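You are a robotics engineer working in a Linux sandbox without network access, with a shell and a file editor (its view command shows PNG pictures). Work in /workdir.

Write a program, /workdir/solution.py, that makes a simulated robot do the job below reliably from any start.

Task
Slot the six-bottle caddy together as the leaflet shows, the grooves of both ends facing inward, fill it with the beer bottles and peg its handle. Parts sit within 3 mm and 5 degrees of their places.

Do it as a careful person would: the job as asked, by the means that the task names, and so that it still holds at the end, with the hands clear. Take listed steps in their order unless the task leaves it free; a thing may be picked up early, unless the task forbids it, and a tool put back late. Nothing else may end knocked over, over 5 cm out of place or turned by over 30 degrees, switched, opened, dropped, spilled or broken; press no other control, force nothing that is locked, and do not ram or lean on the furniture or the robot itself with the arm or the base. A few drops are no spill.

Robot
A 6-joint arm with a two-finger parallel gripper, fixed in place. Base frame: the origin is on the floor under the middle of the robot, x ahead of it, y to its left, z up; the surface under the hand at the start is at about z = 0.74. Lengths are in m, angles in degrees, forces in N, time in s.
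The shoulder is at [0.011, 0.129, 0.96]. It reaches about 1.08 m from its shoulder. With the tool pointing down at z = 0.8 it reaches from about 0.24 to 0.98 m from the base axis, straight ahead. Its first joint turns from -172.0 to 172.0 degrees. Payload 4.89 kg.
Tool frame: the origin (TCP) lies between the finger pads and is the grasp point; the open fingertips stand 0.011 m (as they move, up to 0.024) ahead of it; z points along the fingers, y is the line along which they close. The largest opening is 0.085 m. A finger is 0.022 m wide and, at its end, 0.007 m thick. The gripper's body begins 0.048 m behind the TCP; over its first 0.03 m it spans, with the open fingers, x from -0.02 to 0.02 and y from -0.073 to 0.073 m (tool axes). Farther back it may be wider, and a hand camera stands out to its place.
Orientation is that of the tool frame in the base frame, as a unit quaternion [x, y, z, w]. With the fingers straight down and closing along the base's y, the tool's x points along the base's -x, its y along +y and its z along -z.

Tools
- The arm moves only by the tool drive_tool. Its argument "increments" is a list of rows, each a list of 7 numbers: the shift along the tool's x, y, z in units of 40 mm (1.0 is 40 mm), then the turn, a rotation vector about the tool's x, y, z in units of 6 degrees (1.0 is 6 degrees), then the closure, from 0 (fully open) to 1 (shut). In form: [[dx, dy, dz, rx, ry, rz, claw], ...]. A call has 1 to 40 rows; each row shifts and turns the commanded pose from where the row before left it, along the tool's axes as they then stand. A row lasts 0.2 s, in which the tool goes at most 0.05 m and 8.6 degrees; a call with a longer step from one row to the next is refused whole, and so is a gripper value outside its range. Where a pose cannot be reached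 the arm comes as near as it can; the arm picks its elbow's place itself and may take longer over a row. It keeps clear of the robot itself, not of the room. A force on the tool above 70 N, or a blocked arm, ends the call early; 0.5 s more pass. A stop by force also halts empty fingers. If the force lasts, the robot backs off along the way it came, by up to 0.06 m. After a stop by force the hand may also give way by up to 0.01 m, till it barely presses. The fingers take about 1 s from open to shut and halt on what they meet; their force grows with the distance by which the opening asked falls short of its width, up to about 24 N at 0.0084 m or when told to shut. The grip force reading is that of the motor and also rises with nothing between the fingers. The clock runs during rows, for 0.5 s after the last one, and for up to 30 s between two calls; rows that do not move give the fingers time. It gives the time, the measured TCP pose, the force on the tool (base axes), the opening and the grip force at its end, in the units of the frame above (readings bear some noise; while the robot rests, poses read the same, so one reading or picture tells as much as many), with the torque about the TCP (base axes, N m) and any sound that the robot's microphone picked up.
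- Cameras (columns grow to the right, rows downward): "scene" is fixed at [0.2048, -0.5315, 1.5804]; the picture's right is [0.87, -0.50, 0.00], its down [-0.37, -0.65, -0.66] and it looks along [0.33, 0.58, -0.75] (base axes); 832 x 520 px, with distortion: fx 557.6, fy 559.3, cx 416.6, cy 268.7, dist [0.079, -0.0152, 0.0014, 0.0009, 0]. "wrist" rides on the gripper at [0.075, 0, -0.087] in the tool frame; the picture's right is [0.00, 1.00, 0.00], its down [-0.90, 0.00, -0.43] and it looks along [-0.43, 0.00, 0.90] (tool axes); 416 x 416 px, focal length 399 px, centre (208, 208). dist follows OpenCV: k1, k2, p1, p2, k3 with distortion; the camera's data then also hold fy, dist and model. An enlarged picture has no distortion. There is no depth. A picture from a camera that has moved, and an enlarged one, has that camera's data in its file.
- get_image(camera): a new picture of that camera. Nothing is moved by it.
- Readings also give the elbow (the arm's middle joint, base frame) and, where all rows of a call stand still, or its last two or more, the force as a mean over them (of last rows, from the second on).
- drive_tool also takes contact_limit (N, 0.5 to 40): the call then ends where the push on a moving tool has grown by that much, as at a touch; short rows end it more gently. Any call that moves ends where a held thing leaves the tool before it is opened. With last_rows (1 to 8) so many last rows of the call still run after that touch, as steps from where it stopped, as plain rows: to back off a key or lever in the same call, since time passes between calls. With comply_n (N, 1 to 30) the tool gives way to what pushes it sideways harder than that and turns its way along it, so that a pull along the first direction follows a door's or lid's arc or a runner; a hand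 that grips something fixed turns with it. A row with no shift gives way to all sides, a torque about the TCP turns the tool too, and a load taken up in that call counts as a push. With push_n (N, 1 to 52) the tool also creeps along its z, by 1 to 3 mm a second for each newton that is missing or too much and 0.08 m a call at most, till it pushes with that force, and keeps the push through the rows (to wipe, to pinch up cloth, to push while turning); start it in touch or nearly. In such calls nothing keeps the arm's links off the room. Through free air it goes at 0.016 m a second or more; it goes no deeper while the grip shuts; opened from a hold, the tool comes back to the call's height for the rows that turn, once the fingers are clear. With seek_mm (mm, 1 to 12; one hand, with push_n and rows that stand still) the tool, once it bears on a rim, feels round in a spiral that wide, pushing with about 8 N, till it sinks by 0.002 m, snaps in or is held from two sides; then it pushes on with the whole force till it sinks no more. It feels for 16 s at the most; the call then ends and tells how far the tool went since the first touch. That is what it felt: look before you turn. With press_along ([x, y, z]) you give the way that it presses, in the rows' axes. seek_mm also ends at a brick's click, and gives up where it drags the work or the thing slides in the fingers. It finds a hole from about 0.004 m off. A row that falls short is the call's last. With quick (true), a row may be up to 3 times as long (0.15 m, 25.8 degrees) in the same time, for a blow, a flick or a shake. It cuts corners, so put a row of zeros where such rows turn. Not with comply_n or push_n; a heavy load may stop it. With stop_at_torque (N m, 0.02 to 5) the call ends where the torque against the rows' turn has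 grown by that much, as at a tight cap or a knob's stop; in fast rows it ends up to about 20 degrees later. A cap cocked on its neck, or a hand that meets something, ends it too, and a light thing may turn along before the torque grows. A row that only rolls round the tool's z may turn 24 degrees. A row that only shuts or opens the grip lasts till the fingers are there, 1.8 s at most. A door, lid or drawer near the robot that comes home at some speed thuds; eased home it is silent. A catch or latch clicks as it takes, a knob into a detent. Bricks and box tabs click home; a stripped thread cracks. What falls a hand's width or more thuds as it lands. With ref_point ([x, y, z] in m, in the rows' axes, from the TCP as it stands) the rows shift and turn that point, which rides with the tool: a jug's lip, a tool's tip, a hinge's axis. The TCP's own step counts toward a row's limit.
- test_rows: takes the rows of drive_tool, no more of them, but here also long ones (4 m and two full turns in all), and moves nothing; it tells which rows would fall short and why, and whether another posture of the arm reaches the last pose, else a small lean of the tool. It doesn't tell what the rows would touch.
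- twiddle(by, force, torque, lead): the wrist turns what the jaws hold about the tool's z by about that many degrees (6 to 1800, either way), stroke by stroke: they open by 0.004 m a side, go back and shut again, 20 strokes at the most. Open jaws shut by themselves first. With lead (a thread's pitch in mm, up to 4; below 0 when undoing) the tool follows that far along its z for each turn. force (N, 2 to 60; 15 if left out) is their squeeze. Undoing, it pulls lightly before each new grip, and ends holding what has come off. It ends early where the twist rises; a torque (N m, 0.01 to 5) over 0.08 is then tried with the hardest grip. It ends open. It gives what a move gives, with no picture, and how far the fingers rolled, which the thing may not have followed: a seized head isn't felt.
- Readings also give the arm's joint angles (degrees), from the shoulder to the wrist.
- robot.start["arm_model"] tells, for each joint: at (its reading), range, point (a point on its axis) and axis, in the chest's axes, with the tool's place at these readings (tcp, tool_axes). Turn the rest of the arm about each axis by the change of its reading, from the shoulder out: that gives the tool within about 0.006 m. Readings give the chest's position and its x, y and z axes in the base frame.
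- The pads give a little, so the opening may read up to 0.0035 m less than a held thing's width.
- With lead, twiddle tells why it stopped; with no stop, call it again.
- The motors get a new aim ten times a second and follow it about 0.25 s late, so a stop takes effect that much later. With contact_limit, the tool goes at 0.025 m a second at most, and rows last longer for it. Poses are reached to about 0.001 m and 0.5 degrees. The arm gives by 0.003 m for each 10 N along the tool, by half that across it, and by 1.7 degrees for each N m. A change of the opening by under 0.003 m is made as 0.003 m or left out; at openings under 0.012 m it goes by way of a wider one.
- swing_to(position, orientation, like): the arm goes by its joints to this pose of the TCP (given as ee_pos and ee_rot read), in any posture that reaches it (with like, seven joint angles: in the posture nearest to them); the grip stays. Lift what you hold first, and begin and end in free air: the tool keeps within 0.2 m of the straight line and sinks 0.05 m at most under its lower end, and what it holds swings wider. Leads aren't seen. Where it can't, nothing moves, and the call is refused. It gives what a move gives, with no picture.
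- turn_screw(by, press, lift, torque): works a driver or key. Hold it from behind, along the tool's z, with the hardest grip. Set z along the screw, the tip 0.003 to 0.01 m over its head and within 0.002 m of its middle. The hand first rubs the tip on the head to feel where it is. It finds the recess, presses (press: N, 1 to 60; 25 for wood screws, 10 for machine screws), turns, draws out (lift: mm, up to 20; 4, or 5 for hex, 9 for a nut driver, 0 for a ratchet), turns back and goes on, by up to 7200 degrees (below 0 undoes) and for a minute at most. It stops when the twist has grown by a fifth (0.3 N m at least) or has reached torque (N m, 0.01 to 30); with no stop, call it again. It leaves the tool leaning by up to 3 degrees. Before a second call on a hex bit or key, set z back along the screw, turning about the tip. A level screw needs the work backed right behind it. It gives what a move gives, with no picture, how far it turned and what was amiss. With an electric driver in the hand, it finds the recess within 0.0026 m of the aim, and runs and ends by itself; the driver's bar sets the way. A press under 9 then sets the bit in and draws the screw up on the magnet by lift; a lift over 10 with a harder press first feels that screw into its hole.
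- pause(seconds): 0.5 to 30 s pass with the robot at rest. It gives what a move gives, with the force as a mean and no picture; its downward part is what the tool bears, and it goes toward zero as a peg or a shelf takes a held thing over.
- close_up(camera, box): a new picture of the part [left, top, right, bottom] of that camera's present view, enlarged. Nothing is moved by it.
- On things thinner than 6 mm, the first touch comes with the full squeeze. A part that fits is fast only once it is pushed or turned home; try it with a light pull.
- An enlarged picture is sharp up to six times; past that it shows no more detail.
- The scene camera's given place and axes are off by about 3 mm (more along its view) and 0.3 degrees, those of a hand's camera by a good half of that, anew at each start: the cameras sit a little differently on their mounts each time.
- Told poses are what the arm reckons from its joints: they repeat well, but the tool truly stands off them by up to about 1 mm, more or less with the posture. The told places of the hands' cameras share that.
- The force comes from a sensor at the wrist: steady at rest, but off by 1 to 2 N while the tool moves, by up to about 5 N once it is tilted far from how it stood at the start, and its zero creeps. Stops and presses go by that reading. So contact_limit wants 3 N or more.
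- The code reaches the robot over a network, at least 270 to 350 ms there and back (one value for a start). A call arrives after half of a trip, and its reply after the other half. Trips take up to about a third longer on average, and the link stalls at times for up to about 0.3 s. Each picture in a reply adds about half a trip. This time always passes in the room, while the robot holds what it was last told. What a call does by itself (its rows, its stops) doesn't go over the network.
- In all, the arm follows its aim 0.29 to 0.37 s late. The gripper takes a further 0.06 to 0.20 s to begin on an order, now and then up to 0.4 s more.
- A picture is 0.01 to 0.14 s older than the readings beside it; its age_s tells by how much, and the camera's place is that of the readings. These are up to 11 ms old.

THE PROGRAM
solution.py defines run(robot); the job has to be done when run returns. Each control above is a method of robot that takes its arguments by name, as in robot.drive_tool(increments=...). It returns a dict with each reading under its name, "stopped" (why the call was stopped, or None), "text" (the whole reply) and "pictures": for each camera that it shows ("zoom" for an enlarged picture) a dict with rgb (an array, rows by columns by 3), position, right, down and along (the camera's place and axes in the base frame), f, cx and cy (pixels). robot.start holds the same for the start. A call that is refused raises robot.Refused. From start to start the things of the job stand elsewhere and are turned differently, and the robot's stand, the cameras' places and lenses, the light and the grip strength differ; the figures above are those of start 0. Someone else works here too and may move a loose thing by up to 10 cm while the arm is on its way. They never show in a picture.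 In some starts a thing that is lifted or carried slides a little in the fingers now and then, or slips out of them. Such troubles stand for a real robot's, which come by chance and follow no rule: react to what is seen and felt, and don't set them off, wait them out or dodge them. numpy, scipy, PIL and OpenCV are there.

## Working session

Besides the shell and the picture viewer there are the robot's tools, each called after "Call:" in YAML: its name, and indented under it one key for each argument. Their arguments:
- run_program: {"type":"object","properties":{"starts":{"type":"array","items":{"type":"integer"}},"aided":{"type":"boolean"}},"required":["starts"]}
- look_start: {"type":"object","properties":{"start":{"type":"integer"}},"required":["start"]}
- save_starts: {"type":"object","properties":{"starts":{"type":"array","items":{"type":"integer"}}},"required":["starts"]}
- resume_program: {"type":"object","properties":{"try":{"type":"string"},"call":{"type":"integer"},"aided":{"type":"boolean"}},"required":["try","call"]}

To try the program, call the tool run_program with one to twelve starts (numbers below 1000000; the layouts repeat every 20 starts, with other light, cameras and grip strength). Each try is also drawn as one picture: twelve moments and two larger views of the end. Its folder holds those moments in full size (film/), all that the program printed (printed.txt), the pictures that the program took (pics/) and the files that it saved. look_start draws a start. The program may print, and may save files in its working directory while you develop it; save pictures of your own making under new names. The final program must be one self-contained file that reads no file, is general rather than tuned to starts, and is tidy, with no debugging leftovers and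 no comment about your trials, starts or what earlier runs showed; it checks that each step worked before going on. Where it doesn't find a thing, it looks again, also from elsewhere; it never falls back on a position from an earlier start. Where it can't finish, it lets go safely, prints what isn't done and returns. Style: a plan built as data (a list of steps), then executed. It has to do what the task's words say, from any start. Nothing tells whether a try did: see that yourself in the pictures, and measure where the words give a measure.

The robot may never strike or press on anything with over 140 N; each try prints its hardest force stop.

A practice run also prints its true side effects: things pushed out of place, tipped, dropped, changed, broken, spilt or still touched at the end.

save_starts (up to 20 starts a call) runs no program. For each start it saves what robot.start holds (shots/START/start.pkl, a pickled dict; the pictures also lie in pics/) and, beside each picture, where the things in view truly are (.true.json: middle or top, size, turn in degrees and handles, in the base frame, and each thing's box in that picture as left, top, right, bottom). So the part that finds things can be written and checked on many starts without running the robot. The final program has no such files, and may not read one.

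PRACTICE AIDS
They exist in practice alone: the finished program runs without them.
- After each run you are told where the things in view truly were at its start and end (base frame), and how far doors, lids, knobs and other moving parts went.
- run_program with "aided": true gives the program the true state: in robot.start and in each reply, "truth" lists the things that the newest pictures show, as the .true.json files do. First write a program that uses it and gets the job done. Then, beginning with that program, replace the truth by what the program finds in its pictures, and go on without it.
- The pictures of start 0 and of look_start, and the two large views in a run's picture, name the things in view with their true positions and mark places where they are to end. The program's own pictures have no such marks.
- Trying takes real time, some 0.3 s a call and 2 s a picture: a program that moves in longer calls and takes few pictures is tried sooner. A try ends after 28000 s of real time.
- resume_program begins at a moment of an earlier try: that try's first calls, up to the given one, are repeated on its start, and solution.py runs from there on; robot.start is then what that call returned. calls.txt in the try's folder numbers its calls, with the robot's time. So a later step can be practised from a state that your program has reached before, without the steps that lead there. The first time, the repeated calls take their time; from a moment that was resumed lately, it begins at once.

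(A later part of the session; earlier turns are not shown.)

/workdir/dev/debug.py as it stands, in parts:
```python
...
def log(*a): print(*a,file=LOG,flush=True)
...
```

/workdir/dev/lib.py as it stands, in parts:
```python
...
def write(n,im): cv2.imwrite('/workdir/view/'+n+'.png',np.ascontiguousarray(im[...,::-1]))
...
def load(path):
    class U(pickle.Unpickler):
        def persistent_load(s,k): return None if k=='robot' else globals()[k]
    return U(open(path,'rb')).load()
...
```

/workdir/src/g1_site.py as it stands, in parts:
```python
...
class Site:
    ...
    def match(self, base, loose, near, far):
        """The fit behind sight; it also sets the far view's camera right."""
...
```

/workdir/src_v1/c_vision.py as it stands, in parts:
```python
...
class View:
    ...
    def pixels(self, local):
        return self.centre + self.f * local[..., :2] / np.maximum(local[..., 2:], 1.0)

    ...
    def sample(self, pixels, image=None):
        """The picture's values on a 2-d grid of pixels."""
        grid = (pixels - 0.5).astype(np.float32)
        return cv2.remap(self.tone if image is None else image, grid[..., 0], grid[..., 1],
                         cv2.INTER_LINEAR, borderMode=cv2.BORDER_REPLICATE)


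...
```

```bash
cd /workdir; cat dev/sum.sh dev/seg.sh dev/show.py dev/holdview.py dev/rematch.py dev/truth.py dev/holds.py dev/crop.py /tmp/sub.py; ls runs/030_start47 | head -30; ls runs/030_start47 | wc -l; bash dev/sum.sh 030 | cut -c1-150 | head -120
```

```text
#!/bin/bash
# usage: sum.sh prefix: one block per run
for d in /workdir/runs/$1*; do echo "== $(basename $d) $(grep -E '^(END)' $d/log.txt) taps $(grep -c 'feel \[[0-9]' $d/log.txt)"; awk '/^STEP/{s=$2} /^TROUBLE|^GAVE|^FAILED|SLID/{print "  " s, $0}' $d/log.txt | cut -c1-110 | head -${2:-8}; done
#!/bin/bash
# usage: seg.sh run n0 n1 [width]: compact log between two calls
awk -v a=$2 -v b=$3 '/^   d[0-9]+/{n=substr($1,2)+0} n>=a&&n<=b' /workdir/runs/$1*/log.txt | sed -E "s/^   d/d/; s/ t[0-9]+ / /; s/\{'contact_limit': ([0-9.]+)\}/<\1>/; s/stopped in row ([0-9]+): the force.*/STOP\1/; s/\[ +/[/g; s/ +\]/]/g; s/ +/ /g" | cut -c1-${4:-130}
# usage: show.py run n [n ...]: pictures with the last fit that used them
import sys,pickle,glob,cv2,numpy as np
run=glob.glob(f'/workdir/runs/{sys.argv[1]}*')[0]; want=[int(a) for a in sys.argv[2:]]
f=open(run+'/fits.pkl','rb'); last={}
while True:
    try: recs=pickle.load(f)
    except Exception: break
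    for n in {n for n,_ in recs}: last[n]=[p for m,p in recs if m==n]
order=[int(l) for l in open(run+'/order.txt')]; files=dict(zip(order[::-1],sorted(glob.glob(run+'/pics/*.png'),key=lambda f:int(f.split('/')[-1].split('_')[0]))[::-1]))
ims=[]; k=1.5 if len(want)<=4 else 1
for n in want:
    im=cv2.imread(files[n]); im=cv2.resize(im,None,fx=k,fy=k,interpolation=cv2.INTER_CUBIC)
    for P,c in zip(last.get(n,[]),[(0,255,0),(255,255,0),(255,0,255)]*9):
        for p in P: cv2.circle(im,(int((p[0]*k-.5)*16),int((p[1]*k-.5)*16)),12,c,-1,cv2.LINE_AA,4)
    cv2.putText(im,str(n),(4,16),0,.5,(0,255,255)); ims.append(cv2.resize(im,(int(416*k),)*2))
c=2 if len(want)<=4 else 3
c=min(c,len(ims))
while len(ims)%c: ims.append(np.zeros_like(ims[0]))
cv2.imwrite('/workdir/view/p.png',np.vstack([np.hstack(ims[i:i+c]) for i in range(0,len(ims),c)]))
# usage: holdview.py run n...: the held part as gripped before the match (green) and as finally taken (blue)
exec(open('/workdir/dev/rematch.py').read().split("if __name__")[0])
ims=[]; R=glob.glob(f'/workdir/runs/{sys.argv[1]}*')[0]
for n in sys.argv[2:]:
    job,(base,loose,near,far),sup=rematch(sys.argv[1],int(n)); part=job.load[0]; row=[]
    for v in (near,far):
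        px=v.project(apply(part.pose,part.shape.skin)); px=np.clip(px,0,v.size); lo,hi=px.min(0),px.max(0); side=(hi-lo).max()*1.15; c=(lo+hi)/2; k=620/side
        M=np.array([[k,0,310-k*(c[0]-.5)-.5],[0,k,310-k*(c[1]-.5)-.5]]); im=cv2.warpAffine(v.rgb,M,(620,620),flags=cv2.INTER_CUBIC)
        for p in visible_edges(v,part.shape,part.pose,job.room.bodies(part))[1]:
            q=(p-c)*k+310-.5; cv2.circle(im,(int(q[0]*16),int(q[1]*16)),16,(0,255,0),-1,cv2.LINE_AA,4)
        row.append(im)
    ims+=row
write('p',grid(ims,2))
# usage: rematch.py run n [k]: repeats the match of near view n and draws it
import sys; sys.path.insert(0,'/workdir/dev')
exec(open('/workdir/dev/lib.py').read())
def log(*a): pass
def rematch(run,n):
    job,a=load(glob.glob(f'/workdir/runs/{run}*')[0]+f'/match{n}.pkl')
    sup=job.match(*a); return job,a,sup
if __name__=='__main__':
    ims=[]
    for n in sys.argv[2:]:
        job,(base,loose,near,far),sup=rematch(sys.argv[1],int(n))
        print(n,np.round(sup,2),job.load and vector(inverse(pose(z=14))@job.gripped@inverse(job.load[1])@pose(z=14)))
        things=[t for t,_ in loose]; sh,oth=job.group(base,*things)
        B=[(sh,base.pose)]+[(t.shape,t.pose) for t in things]
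        for v in (near,far): ims.append(cv2.resize(draw(v,B,2,B+oth),(640,640)))
    write('p',grid(ims,2))
# usage: truth.py run name-substring: prints changes of the true places
import sys,pickle,glob,numpy as np
def records(run):
    f=open(glob.glob(f'/workdir/runs/{run}*')[0]+'/truth.pkl','rb')
    while True:
        try: yield pickle.load(f)
        except Exception: return
if __name__=='__main__':
  seen=[]
  for n,T,tr in records(sys.argv[1]):
    if len(sys.argv)>3 and not int(sys.argv[3])<=n<=int(sys.argv[4]): continue
    for t in (tr if isinstance(tr,list) else tr['things']):
        if sys.argv[2] in t['name']:
            k=(t['name'],tuple(t['centre']),t.get('yaw'),t.get('tilt'))
            if k not in seen: seen.append(k); print(n,*k)
exec(open('/workdir/dev/lib.py').read())
import re
for run in sys.argv[1:]:
  R=glob.glob(f'/workdir/runs/{run}*')[0]+'/'
  last=None
  for n in sorted(int(re.findall(r'match(\d+)',f)[0]) for f in glob.glob(R+'match*.pkl')):
    job,(loose,near,far)=load(R+f'match{n}.pkl')
    if not job.load: last=None; continue
    if last is None: job.gripped=g=job.load[1]; last=1
    job.gripped=g
    try: sup=job.match(loose,near,far)
    except Trouble as e: print(n,e); continue
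    print(run,n,job.load[0].kind.name,vector(inverse(pose(z=14))@job.load[1]@inverse(g)@pose(z=14)),'%.2f'%sup[-1])
print(vector(job.arm.hand_fix))
# usage: crop.py run n x0 y0 x1 y1 [n x0 ...]
import sys,pickle,glob,cv2,numpy as np
run=glob.glob(f'/workdir/runs/{sys.argv[1]}*')[0]; a=[int(x) for x in sys.argv[2:]]
f=open(run+'/fits.pkl','rb'); last={}
while True:
    try: recs=pickle.load(f)
    except Exception: break
    for n in {n for n,_ in recs}: last[n]=[p for m,p in recs if m==n]
order=[int(l) for l in open(run+'/order.txt')]; files=dict(zip(order[::-1],sorted(glob.glob(run+'/pics/*.png'),key=lambda f:int(f.split('/')[-1].split('_')[0]))[::-1]))
ims=[]
for n,x0,y0,x1,y1 in np.reshape(a,(-1,5)):
    im=cv2.imread(files[n]); print(im.shape); k=500/(x1-x0); im=cv2.resize(im[y0:y1,x0:x1],(500,500),interpolation=cv2.INTER_CUBIC)
    for P,c in zip(last.get(n,[]),[(0,255,0),(255,0,0),(255,0,255)]*9):
        for p in P: cv2.circle(im,(int(((p[0]-x0)*k-.5)*16),int(((p[1]-y0)*k-.5)*16)),24,c,-1,cv2.LINE_AA,4)
    ims.append(im)
cv2.imwrite('/workdir/view/p.png',np.hstack(ims))
def sub(f,a,b):
    f='/workdir/src/'+f if not f.startswith('/') else f
    s=open(f).read(); assert s.count(a)==1,(f,a,s.count(a)); open(f,'w').write(s.replace(a,b))
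def cut(f,a,b,new):
    f='/workdir/src/'+f
    s=open(f).read(); i=s.index(a); j=s.index(b,i) if b else len(s); open(f,'w').write(s[:i]+new+s[j:])
calls.txt
film
film.png
fits.pkl
log.txt
match111.pkl
match114.pkl
match122.pkl
match126.pkl
match139.pkl
match142.pkl
match150.pkl
match154.pkl
match167.pkl
match177.pkl
match180.pkl
match188.pkl
match192.pkl
match206.pkl
match216.pkl
match231.pkl
match242.pkl
match253.pkl
match257.pkl
match275.pkl
match279.pkl
match28.pkl
match291.pkl
match295.pkl
match313.pkl
69
== 030_start40 END call 648 real 1242 cpu 83 taps 14
  1 TROUBLE 40 Missing('the caddy is not where it was')
  2 TROUBLE 208 Trouble('the end does not go in')
  2   SLID [-0.27 -0.   -0.65 -0.   -1.1   0.01]
  5 TROUBLE 298 Missing('the red slat slipped out of the fingers')
  8   SLID [-0.08 -0.4  10.43  0.   -0.05 -0.03]
  12 TROUBLE 553 Trouble('the bottle caught on its way')
  12 TROUBLE 577 Trouble('the bottle caught on its way')
  12 TROUBLE 601 Trouble('the bottle caught on its way')
== 030_start41 END call 707 real 1431 cpu 107 taps 6
  4   SLID [-0.12  0.01  2.93 -0.01 -0.1   0.  ]
  12   SLID [ 1.43  0.08  7.6   0.03 -0.44 -0.  ]
== 030_start42 END call 1066 real 2270 cpu 155 taps 39
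  3   SLID [ 0.4  -0.05  0.41  0.01  2.58  0.02]
  6   SLID [-1.1   0.06  0.98  0.01  3.83 -0.  ]
  7 TROUBLE 224 Missing('the maple slat slipped out of the fingers')
  11 TROUBLE 375 Missing('the fingers met something at the short divider')
  11 TROUBLE 505 Trouble('the short divider does not go in')
  11 TROUBLE 618 Trouble('the short divider does not go in')
  12 TROUBLE 750 Trouble('the bottle caught on its way')
  12   SLID [-0.43 -0.41 11.07 -0.08 -0.57 -0.  ]
== 030_start43 END call 473 real 896 cpu 55 taps 1
  12 TROUBLE 379 Trouble('the bottle caught on its way')
  12 TROUBLE 402 Trouble('the bottle caught on its way')
  12 TROUBLE 427 Trouble('the bottle caught on its way')
  12 TROUBLE 450 Trouble('the bottle caught on its way')
  12 GAVE UP Trouble('the bottle caught on its way')
== 030_start44 END call 370 real 788 cpu 59 taps 0
  9 TROUBLE 240 Missing('the long divider slipped out of the fingers')
  9 TROUBLE 295 Trouble('the long divider was not found again')
  9 TROUBLE 304 Missing('the fingers missed the long divider')
  9 TROUBLE 361 Trouble('the long divider was not found again')
  9 GAVE UP Missing('the fingers missed the long divider')
== 030_start45 END call 696 real 1385 cpu 94 taps 0
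  20 TROUBLE 626 Missing('the peg is not where it was')
== 030_start46 END call 505 real 942 cpu 59 taps 3
  12 TROUBLE 409 Trouble('the bottle caught on its way')
  12 TROUBLE 433 Trouble('the bottle caught on its way')
  12 TROUBLE 459 Trouble('the bottle caught on its way')
  12 TROUBLE 482 Trouble('the bottle caught on its way')
  12 GAVE UP Trouble('the bottle caught on its way')
== 030_start47 END call 335 real 591 cpu 35 taps 5
  6   SLID [-0.22  0.14  6.85  0.    0.24  0.02]
  6   SLID [ 0.71 -0.08 -6.25  0.   -1.51 -0.03]
  6 TROUBLE 248 Trouble('the red slat caught on its way')
  6 TROUBLE 270 Trouble('the red slat caught on its way')
  6 TROUBLE 286 Trouble('the red slat caught on its way')
  6 TROUBLE 308 Trouble('the red slat caught on its way')
  6 GAVE UP Trouble('the red slat caught on its way')
== 030_start48 END call 822 real 1699 cpu 125 taps 13
  2   SLID [ 0.8   0.01  4.83  0.02 -0.3   0.01]
  6   SLID [ 0.44  0.06  1.69  0.01  3.11 -0.06]
  9   SLID [-0.62  0.06 10.91  0.02 -2.88 -0.06]
  11   SLID [ 0.97  0.21  0.47 -0.01 -4.52 -0.02]
  14 TROUBLE 449 Trouble('the bottle caught on its way')
  14 TROUBLE 473 Trouble('the bottle caught on its way')
== 030_start49 END call 486 real 943 cpu 68 taps 1
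  3   SLID [-0.09 -0.11 -3.14 -0.    0.5   0.01]
  9   SLID [-1.35  0.04 11.16 -0.01  2.66 -0.  ]
  12 TROUBLE 390 Trouble('the bottle caught on its way')
  12 TROUBLE 413 Trouble('the bottle caught on its way')
  12 TROUBLE 438 Trouble('the bottle caught on its way')
  12 TROUBLE 462 Trouble('the bottle caught on its way')
  12 GAVE UP Trouble('the bottle caught on its way')
== 030_start53 END call 840 real 1811 cpu 137 taps 15
  2   SLID [ 0.02 -0.02  3.2   0.07  0.1   0.02]
  4   SLID [-1.22  0.16  1.69  0.01  4.17  0.  ]
  6   SLID [-1.38  0.04  1.53  0.01  4.26  0.02]
  12   SLID [-2.05  0.22  3.8   0.05  0.56  0.  ]
  12 TROUBLE 420 Trouble('the bottle caught on its way')
  12 TROUBLE 446 Trouble('the bottle caught on its way')
  19 TROUBLE 681 Trouble('the handle caught on its way')
  21 TROUBLE 809 Missing('the peg is not where it was')
== 030_start57 END call 544 real 1012 cpu 57 taps 7
  8   SLID [-0.41 -0.03  1.21 -0.01  1.25  0.02]
  9   SLID [-1.05 -0.09  2.34 -0.   -0.88  0.09]
  12 TROUBLE 441 Trouble('the bottle caught on its way')
  12 TROUBLE 468 Trouble('the bottle caught on its way')
  12 TROUBLE 494 Trouble('the bottle caught on its way')
  12 TROUBLE 519 Trouble('the bottle caught on its way')
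  12 GAVE UP Trouble('the bottle caught on its way')
```

```bash
cd /workdir; bash dev/seg.sh 030_start40 294 298; echo; bash dev/seg.sh 030_start42 220 224; echo; bash dev/seg.sh 030_start44 236 240; grep -n "^2[34][0-9]" runs/030_start44/calls.txt | sed -n 8,12p | cut -c1-400; python3 dev/truth.py 030_start44 long 200 370; ls runs/030_start44/pics | wc -l
```

```text
d294 r9 [585.7 458.3 787.8] F [0.7 0.5 0.4] M [0. -0.02 0.03] w21.9 <6> 
 fit [295] [-0.19 -0.01 -0.04 0. 0. -0.01] sup [0.98] [133] 0.0s
d296 r1 [585.7 458.2 787.9] F [0.6 0.3 0.9] M [0.01 -0.04 0.03] w6.0 
d297 r4 [585.6 457.8 804.1] F [0.7 0.2 -0.3] M [-0. -0.01 0.01] w6.0 
d298 r35 [585.2 458.3 895.8] F [0.7 -0.1 -0.6] M [-0.01 0.01 0.02] w0.0 stopped in row 7: the held thing left the tool; the comman
TROUBLE 298 Missing('the red slat slipped out of the fingers')

d220 r10 [622.2 323.6 787.1] F [-0.1 -0.5 0.5] M [-0. -0.01 -0.] w22.0 <6> 
 fit [221] [0.02 0.39 -0.08 0. 0. -0.02] sup [0.98] [133] 0.0s
d222 r1 [622.2 323.6 787.] F [-0.1 -0.2 0.8] M [0.02 -0.02 0.] w6.0 
d223 r5 [622.1 323.6 802.7] F [-0.2 0.2 -0.1] M [0.01 0.01 -0.01] w6.0 
d224 r28 [621.4 323.5 996.2] F [-0.6 -0.7 0.3] M [0.01 0.01 -0.02] w0.0 stopped in row 11: the held thing left the tool; the comma
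TROUBLE 224 Missing('the maple slat slipped out of the fingers')

d236 r9 [574.3 458.6 817.6] F [0. 0.3 0.4] M [0.01 0.01 0.02] w26.1 <6> 
 fit [237] [-0.14 -0.07 -0.23 0. 0. 0.18] sup [0.94] [228] 0.0s
d238 r1 [574.2 458.6 817.5] F [0.4 -0.2 0.5] M [0.01 -0.02 0.02] w9.0 
d239 r4 [574.1 458.6 833.2] F [0. 0.1 -1.] M [0.01 0.01 -0.03] w9.0 
d240 r40 [580.9 449.3 1075.4] F [-0.9 0.5 0.] M [0.01 0.02 -0.02] w0.0 stopped in row 14: the held thing left the tool; the comman
TROUBLE 240 Missing('the long divider slipped out of the fingers')
237:237 529.6 s get_image
238:238 531.7 s drive_tool
239:239 533.6 s drive_tool
240:240 537.3 s drive_tool
241:241 537.6 s get_image
205 long divider (0.574, 0.444, 0.784) -91.0 0
241 long divider (0.574, 0.445, 0.784) -91.0 1
242 long divider (0.575, 0.445, 0.784) -91.0 0
245 long divider (0.574, 0.445, 0.784) -91.0 0
332
```

```bash
cd /workdir; grep -h -E "^   d(298) " runs/030_start40/log.txt;  grep -h -E "^   d(224) " runs/030_start42/log.txt; grep -h -E "^   d(240) " runs/030_start44/log.txt; grep -h -i -E "thud|sound|click" runs/030_start*/log.txt | cut -c1-260 | head; cat runs/030_start44/printed.txt; ls runs/030_start44 | grep -v -E "pkl$"
```

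```text
   d298 t554 r35 [585.2 458.3 895.8] F [ 0.7 -0.1 -0.6] M [-0.01  0.01  0.02] w0.0  stopped in row 7: the held thing left the tool; the commande {'stopped in row 7': 'the held thing left the tool; the commanded pose is now the measured one'} 
   d224 t453 r28 [621.4 323.5 996.2] F [-0.6 -0.7  0.3] M [ 0.01  0.01 -0.02] w0.0  stopped in row 11: the held thing left the tool; the command {'stopped in row 11': 'the held thing left the tool; the commanded pose is now the measured one'} 
   d240 t537 r40 [ 580.9  449.3 1075.4] F [-0.9  0.5  0. ] M [ 0.01  0.02 -0.02] w0.0  stopped in row 14: the held thing left the tool; the command {'heard': 'thud', 'stopped in row 14': 'the held thing left the tool; the commanded pose is now the measured one'} 
   d240 t537 r40 [ 580.9  449.3 1075.4] F [-0.9  0.5  0. ] M [ 0.01  0.02 -0.02] w0.0  stopped in row 14: the held thing left the tool; the command {'heard': 'thud', 'stopped in row 14': 'the held thing left the tool; the commanded pose is now the measured one
9 240 the long divider slipped out of the fingers
9 295 the long divider was not found again
9 304 the fingers missed the long divider
9 361 the long divider was not found again
gave up 9 the fingers missed the long divider
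calls.txt
film
film.png
log.txt
order.txt
pics
printed.txt
solution.py
```

```bash
cd /workdir; grep -n -E "^STEP [5-7]|SLID|  fit .*\] sup" runs/030_start47/log.txt | sed -n '/STEP 5/,$p' | cut -c1-210 | head -24; cat > /tmp/t1.py <<'E'
exec(open('/workdir/dev/lib.py').read())
R='/workdir/runs/030_start47/'
def far(n): return load(R+f'match{n}.pkl')[1][3]
def energy(im): 
    return sum((cv2.Sobel(im,-1,a,1-a,scale=.125)**2).sum(2) for a in (0,1))
def since(s,e):
    grid=np.dstack(np.meshgrid(*(np.arange(n)+.5 for n in s.size)))
    ways=np.dstack([(grid-s.centre)/s.f,np.ones(grid.shape[:2])])@s.told[:3,:3].T@e.told[:3,:3]
    ch=s.tone-e.sample(e.pixels(1000*ways))
    return ch
a,b=far(int(sys.argv[1])),far(int(sys.argv[2]))
print(a.size,a.f,b.f,a.centre,b.centre)
ch=since(a,b)
E0,E1=energy(a.tone),energy(ch)
g=lambda E:np.dstack([np.uint8(np.clip(np.sqrt(E)*500,0,255))]*3)
write('p',grid([a.rgb,b.rgb,g(E0),g(np.minimum(E0,E1))],2))
E
python3 /tmp/t1.py 216 188
```

```text
143:STEP 5 red slat call 140 real 274 cpu 16
146:  fit [142, 143] [-0.56  0.21  0.58  0.01  0.01 -0.07] sup [0.95 0.86] [210 572] 0.1s
147:  fit [144] [-0.79 -0.65 -0.01  0.    0.   -0.18] sup [0.98] [170] 0.1s
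149:  fit [146] [ 0.31  0.35 -0.01  0.    0.    0.6 ] sup [0.98] [135] 0.0s
153:  fit [150, 151] [-0.22 -0.    0.13 -0.01 -0.02  0.01] [-1.5   0.16  0.14 -0.01  0.4  -0.06] sup [0.97 0.97 0.96 0.92] [426 838  73 115] 0.3s
157:  fit [154, 155] [-0.1   0.03  0.31  0.    0.01  0.04] [ 0.73  0.    0.08 -0.01  0.13 -0.05] sup [0.94 0.97 0.96 0.79] [215 958  74  72] 0.2s
170:  fit [167, 168] [ 0.01  0.16  0.05 -0.01  0.    0.01] [-1.49 -0.06  0.04 -0.   -0.26 -0.01] sup [0.98 0.98 0.88 0.96] [192 957  74  73] 0.2s
181:  fit [177, 178] [-0.19 -0.04  0.15  0.01  0.01 -0.03] [-0.    0.12  0.04  0.    0.    0.08] sup [0.94 0.97 0.98 0.95] [228 910 156  57] 0.3s
183:STEP 6 red slat call 178 real 337 cpu 19
186:  fit [180, 181] [ 0.59 -0.48  0.29  0.    0.01  0.12] sup [0.99 0.8 ] [259 457] 0.1s
187:  fit [182] [-1.31  0.   -0.01  0.    0.    0.2 ] sup [0.98] [168] 0.0s
189:  fit [184] [-0.14  0.37  0.08  0.    0.   -0.27] sup [0.98] [135] 0.0s
193:  fit [188, 189] [ 0.62 -0.24  0.34  0.   -0.01  0.02] [-1.52  0.11 -0.   -0.01 -0.   -0.06] sup [0.96 0.97 0.96 0.9 ] [426 915  74 136] 0.3s
197:  fit [192, 193] [ 0.37  0.12  0.05 -0.   -0.01 -0.05] [ 0.88  0.16 -0.01 -0.   -0.01  0.  ] sup [0.96 0.97 0.96 0.61] [207 823  71 103] 0.3s
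198:  SLID [-0.22  0.14  6.85  0.    0.24  0.02]
199:  fit [192, 193] [ 0.01 -0.02  0.05  0.   -0.02 -0.03] [-0.01 -0.01 -0.02  0.    0.01  0.02] sup [0.97 0.97 0.96 0.83] [206 786  92 107] 0.3s
214:  fit [206, 207] [-0.47  0.07  0.18 -0.01 -0.02  0.04] [ 1.84 -0.03 -0.03 -0.    0.38  0.01] sup [0.95 0.97 0.95 0.63] [208 814  94 113] 0.3s
215:  SLID [ 0.71 -0.08 -6.25  0.   -1.51 -0.03]
216:  fit [206, 207] [-0.03 -0.02  0.14  0.   -0.02 -0.03] [ 0.41  0.   -0.06 -0.    0.09 -0.02] sup [0.95 0.97 0.96 0.95] [208 828  78 112] 0.2s
226:  fit [216, 217] [ 0.02 -0.03  0.11 -0.01 -0.02  0.05] [ 1.16 -0.06 -0.06  0.   -0.35  0.05] sup [0.91 0.97 0.96 0.88] [211 813  72 109] 0.3s
242:  fit [231, 232] [ 0.07  0.06  0.1   0.   -0.02 -0.03] [ 0.43 -0.02  0.05 -0.01  0.09 -0.01] sup [0.89 0.97 0.96 0.72] [219 778  78 112] 0.3s
254:  fit [242, 243] [-0.08  0.02  0.26  0.   -0.02 -0.  ] [ 0.8  -0.02  0.07 -0.01  0.14 -0.02] sup [0.86 0.97 0.95 0.72] [225 779  79 112] 0.2s
265:  fit [253, 254] [ 0.32 -0.24  0.19 -0.   -0.02  0.03] [ 0.16 -0.22  0.01 -0.   -0.01 -0.05] sup [0.98 0.96 0.92 0.29] [427 909  79 137] 0.4s
269:  fit [257, 258] [-0.34  0.25  0.1  -0.   -0.02  0.  ] [ 0.23  0.08  0.02 -0.    0.01  0.04] sup [0.89 0.96 0.9  0.39] [225 816  79 112] 0.3s
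[832 518] 1447.8 1448.4 [338.5 267.9] [317.2 267.8]
```

```bash
cd /workdir; python3 /tmp/t1.py 192 177
```

```text
[832 518] 1447.8 1447.8 [338.5 267.9] [338.5 267.9]
```

View /workdir/view/p.png

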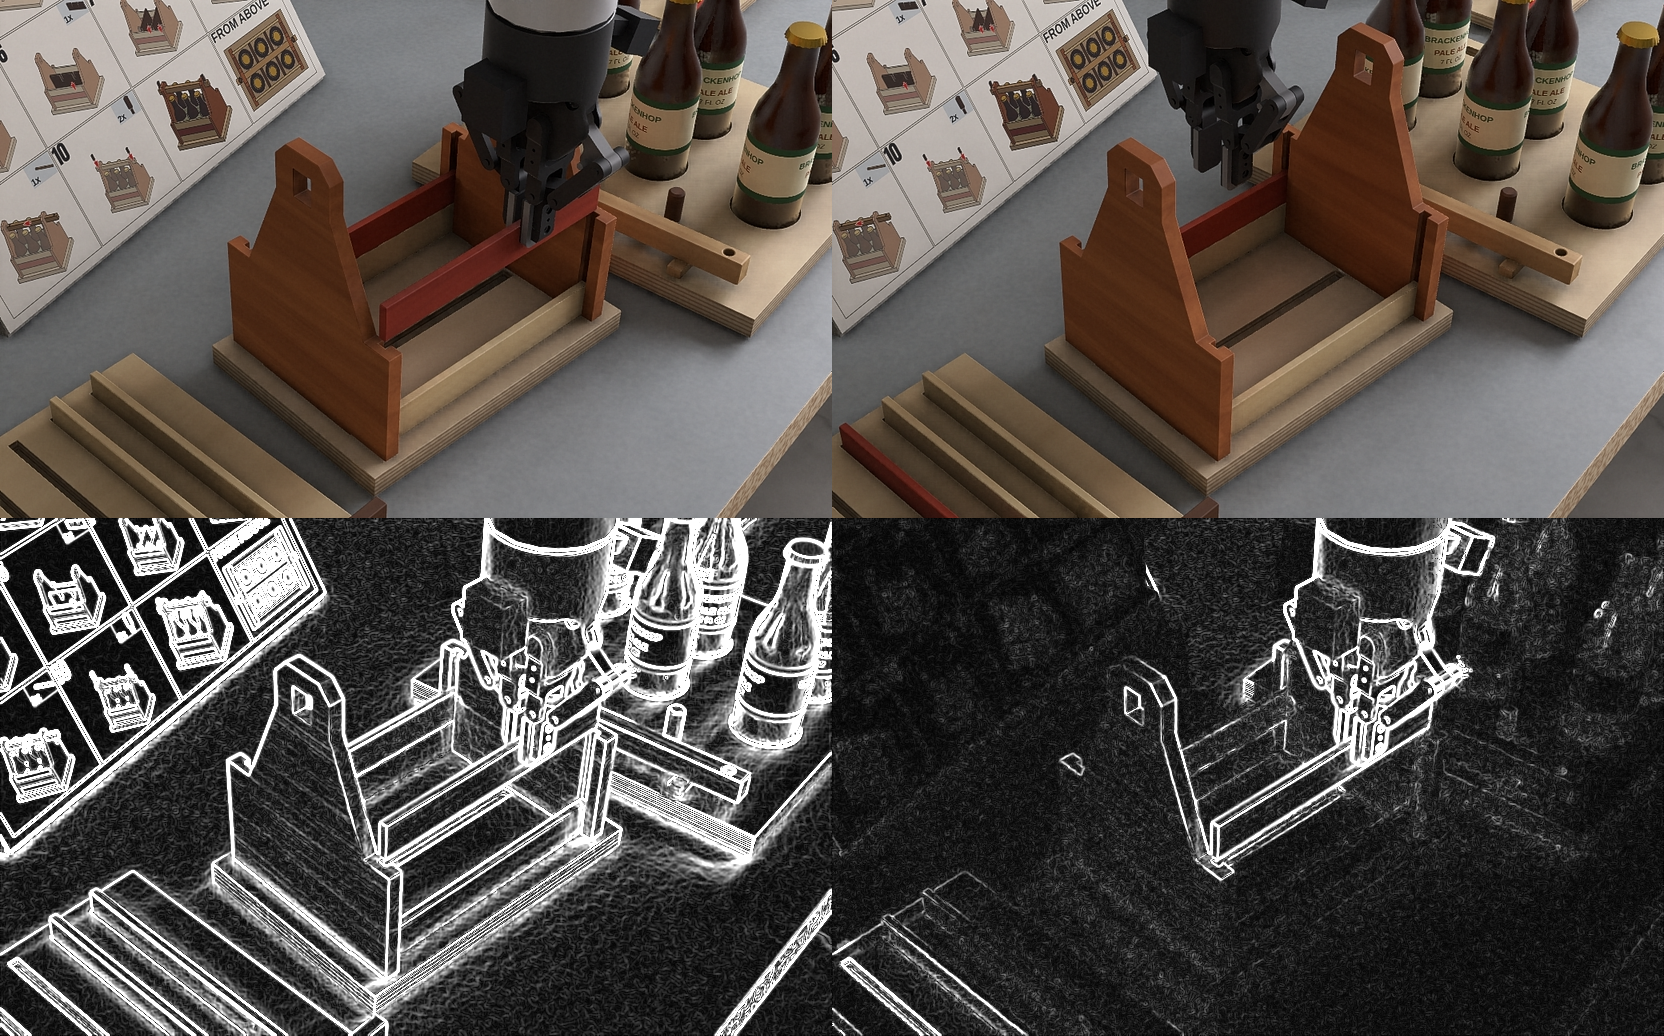

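```bash
cd /workdir; cat > /tmp/st.py <<'E'
import re,glob,collections,numpy as np
np.set_printoptions(precision=2,suppress=True,linewidth=170)
D=collections.defaultdict(list)
for f in glob.glob('/workdir/runs/%s*/log.txt'%__import__('sys').argv[1]):
    L=open(f).read().split('\n'); kind=None; k=0
    for i,l in enumerate(L):
        if l.startswith('STEP'): kind=l.split(' call')[0].split(' ',2)[2]; k=0
        m=re.match(r'  fit \[([\d, ]+)\].*sup \[([^\]]*)\]',l)
        if m:
            s=np.array(m[2].split(),float)
            if len(s)==1: D[kind,'take look'].append(s[0])
            elif L[i+1].startswith('  placed'): D[kind,'placed near'].append(s[-2]); D[kind,'placed far'].append(s[-1])
            elif len(s)>=4: D[kind,'base near'].append(s[0]); D[kind,'base far'].append(s[1]);D[kind,'held near'].append(s[-2]); D[kind,'held far'].append(s[-1])
for k in sorted(D): print(k,len(D[k]),np.percentile(D[k],[0,2,10,50]))
E
python3 /tmp/st.py 030
```

```text
('bottle', 'base far') 318 [0.65 0.7  0.85 0.94]
('bottle', 'base near') 318 [0.57 0.67 0.71 0.84]
('bottle', 'held far') 318 [0.31 0.4  0.49 0.72]
('bottle', 'held near') 318 [0.6  0.69 0.8  0.89]
('bottle', 'placed far') 28 [0.4  0.45 0.51 0.68]
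('bottle', 'placed near') 28 [0.42 0.52 0.65 0.74]
('bottle', 'take look') 68 [0.67 0.72 0.77 0.84]
('end', 'base far') 82 [0.4  0.51 0.69 0.95]
('end', 'base near') 82 [0.75 0.76 0.83 0.98]
('end', 'held far') 82 [0.28 0.62 0.78 0.92]
('end', 'held near') 82 [0.54 0.56 0.77 0.94]
('end', 'placed far') 24 [0.75 0.81 0.9  0.96]
('end', 'placed near') 24 [0.7  0.7  0.77 0.85]
('end', 'take look') 48 [0.77 0.78 0.81 0.89]
('find the parts', 'base far') 12 [0.95 0.96 0.98 0.99]
('find the parts', 'base near') 12 [0.83 0.85 0.94 0.99]
('find the parts', 'held far') 12 [0.82 0.86 0.98 0.99]
('find the parts', 'held near') 12 [0.57 0.65 0.95 0.99]
('find the parts', 'take look') 12 [0.54 0.63 0.94 0.99]
('handle, first end', 'base far') 18 [0.84 0.84 0.87 0.92]
('handle, first end', 'base near') 18 [0.7  0.7  0.73 0.91]
('handle, first end', 'held far') 18 [0.63 0.64 0.77 0.94]
('handle, first end', 'held near') 18 [0.88 0.9  0.96 0.98]
('handle, first end', 'take look') 8 [0.89 0.9  0.92 0.96]
('handle, second end', 'base far') 46 [0.82 0.84 0.84 0.94]
('handle, second end', 'base near') 46 [0.53 0.54 0.55 0.84]
('handle, second end', 'held far') 46 [0.65 0.68 0.7  0.84]
('handle, second end', 'held near') 46 [0.85 0.9  0.92 0.96]
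('handle, second end', 'take look') 8 [0.9  0.9  0.91 0.94]
('long divider', 'base far') 47 [0.83 0.85 0.9  0.97]
('long divider', 'base near') 47 [0.76 0.82 0.87 0.96]
('long divider', 'held far') 47 [0.33 0.34 0.56 0.85]
('long divider', 'held near') 47 [0.7  0.76 0.86 0.92]
('long divider', 'placed far') 10 [0.6  0.62 0.71 0.89]
('long divider', 'placed near') 10 [0.88 0.88 0.9  0.93]
('long divider', 'take look') 26 [0.36 0.38 0.42 0.93]
('maple slat', 'base far') 102 [0.81 0.83 0.87 0.96]
('maple slat', 'base near') 102 [0.78 0.82 0.89 0.95]
('maple slat', 'held far') 102 [0.2  0.32 0.52 0.91]
('maple slat', 'held near') 102 [0.56 0.63 0.89 0.96]
('maple slat', 'placed far') 46 [0.   0.   0.67 0.94]
('maple slat', 'placed near') 46 [0.61 0.85 0.94 0.98]
('maple slat', 'take look') 94 [0.74 0.92 0.97 0.98]
('peg', 'base far') 40 [0.76 0.76 0.83 0.94]
('peg', 'base near') 40 [0.66 0.66 0.69 0.85]
('peg', 'held far') 40 [0.   0.07 0.31 0.84]
('peg', 'held near') 40 [0.77 0.79 0.81 0.9 ]
('peg', 'placed far') 7 [0.6  0.6  0.61 0.78]
('peg', 'placed near') 7 [0.83 0.84 0.86 0.92]
('peg', 'take look') 16 [0.21 0.22 0.53 0.9 ]
('red slat', 'base far') 67 [0.79 0.84 0.92 0.97]
('red slat', 'base near') 67 [0.78 0.84 0.89 0.95]
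('red slat', 'held far') 67 [0.17 0.23 0.39 0.9 ]
('red slat', 'held near') 67 [0.86 0.88 0.91 0.96]
('red slat', 'placed far') 23 [0.   0.   0.7  0.96]
('red slat', 'placed near') 23 [0.86 0.88 0.91 0.98]
('red slat', 'take look') 50 [0.94 0.95 0.97 0.98]
('short divider', 'base far') 111 [0.75 0.81 0.87 0.92]
('short divider', 'base near') 111 [0.54 0.57 0.74 0.85]
('short divider', 'held far') 111 [0.   0.   0.35 0.58]
('short divider', 'held near') 111 [0.8  0.82 0.89 0.93]
('short divider', 'placed far') 20 [0.   0.   0.   0.83]
('short divider', 'placed near') 20 [0.86 0.86 0.88 0.93]
('short divider', 'take look') 41 [0.85 0.94 0.97 0.98]
```

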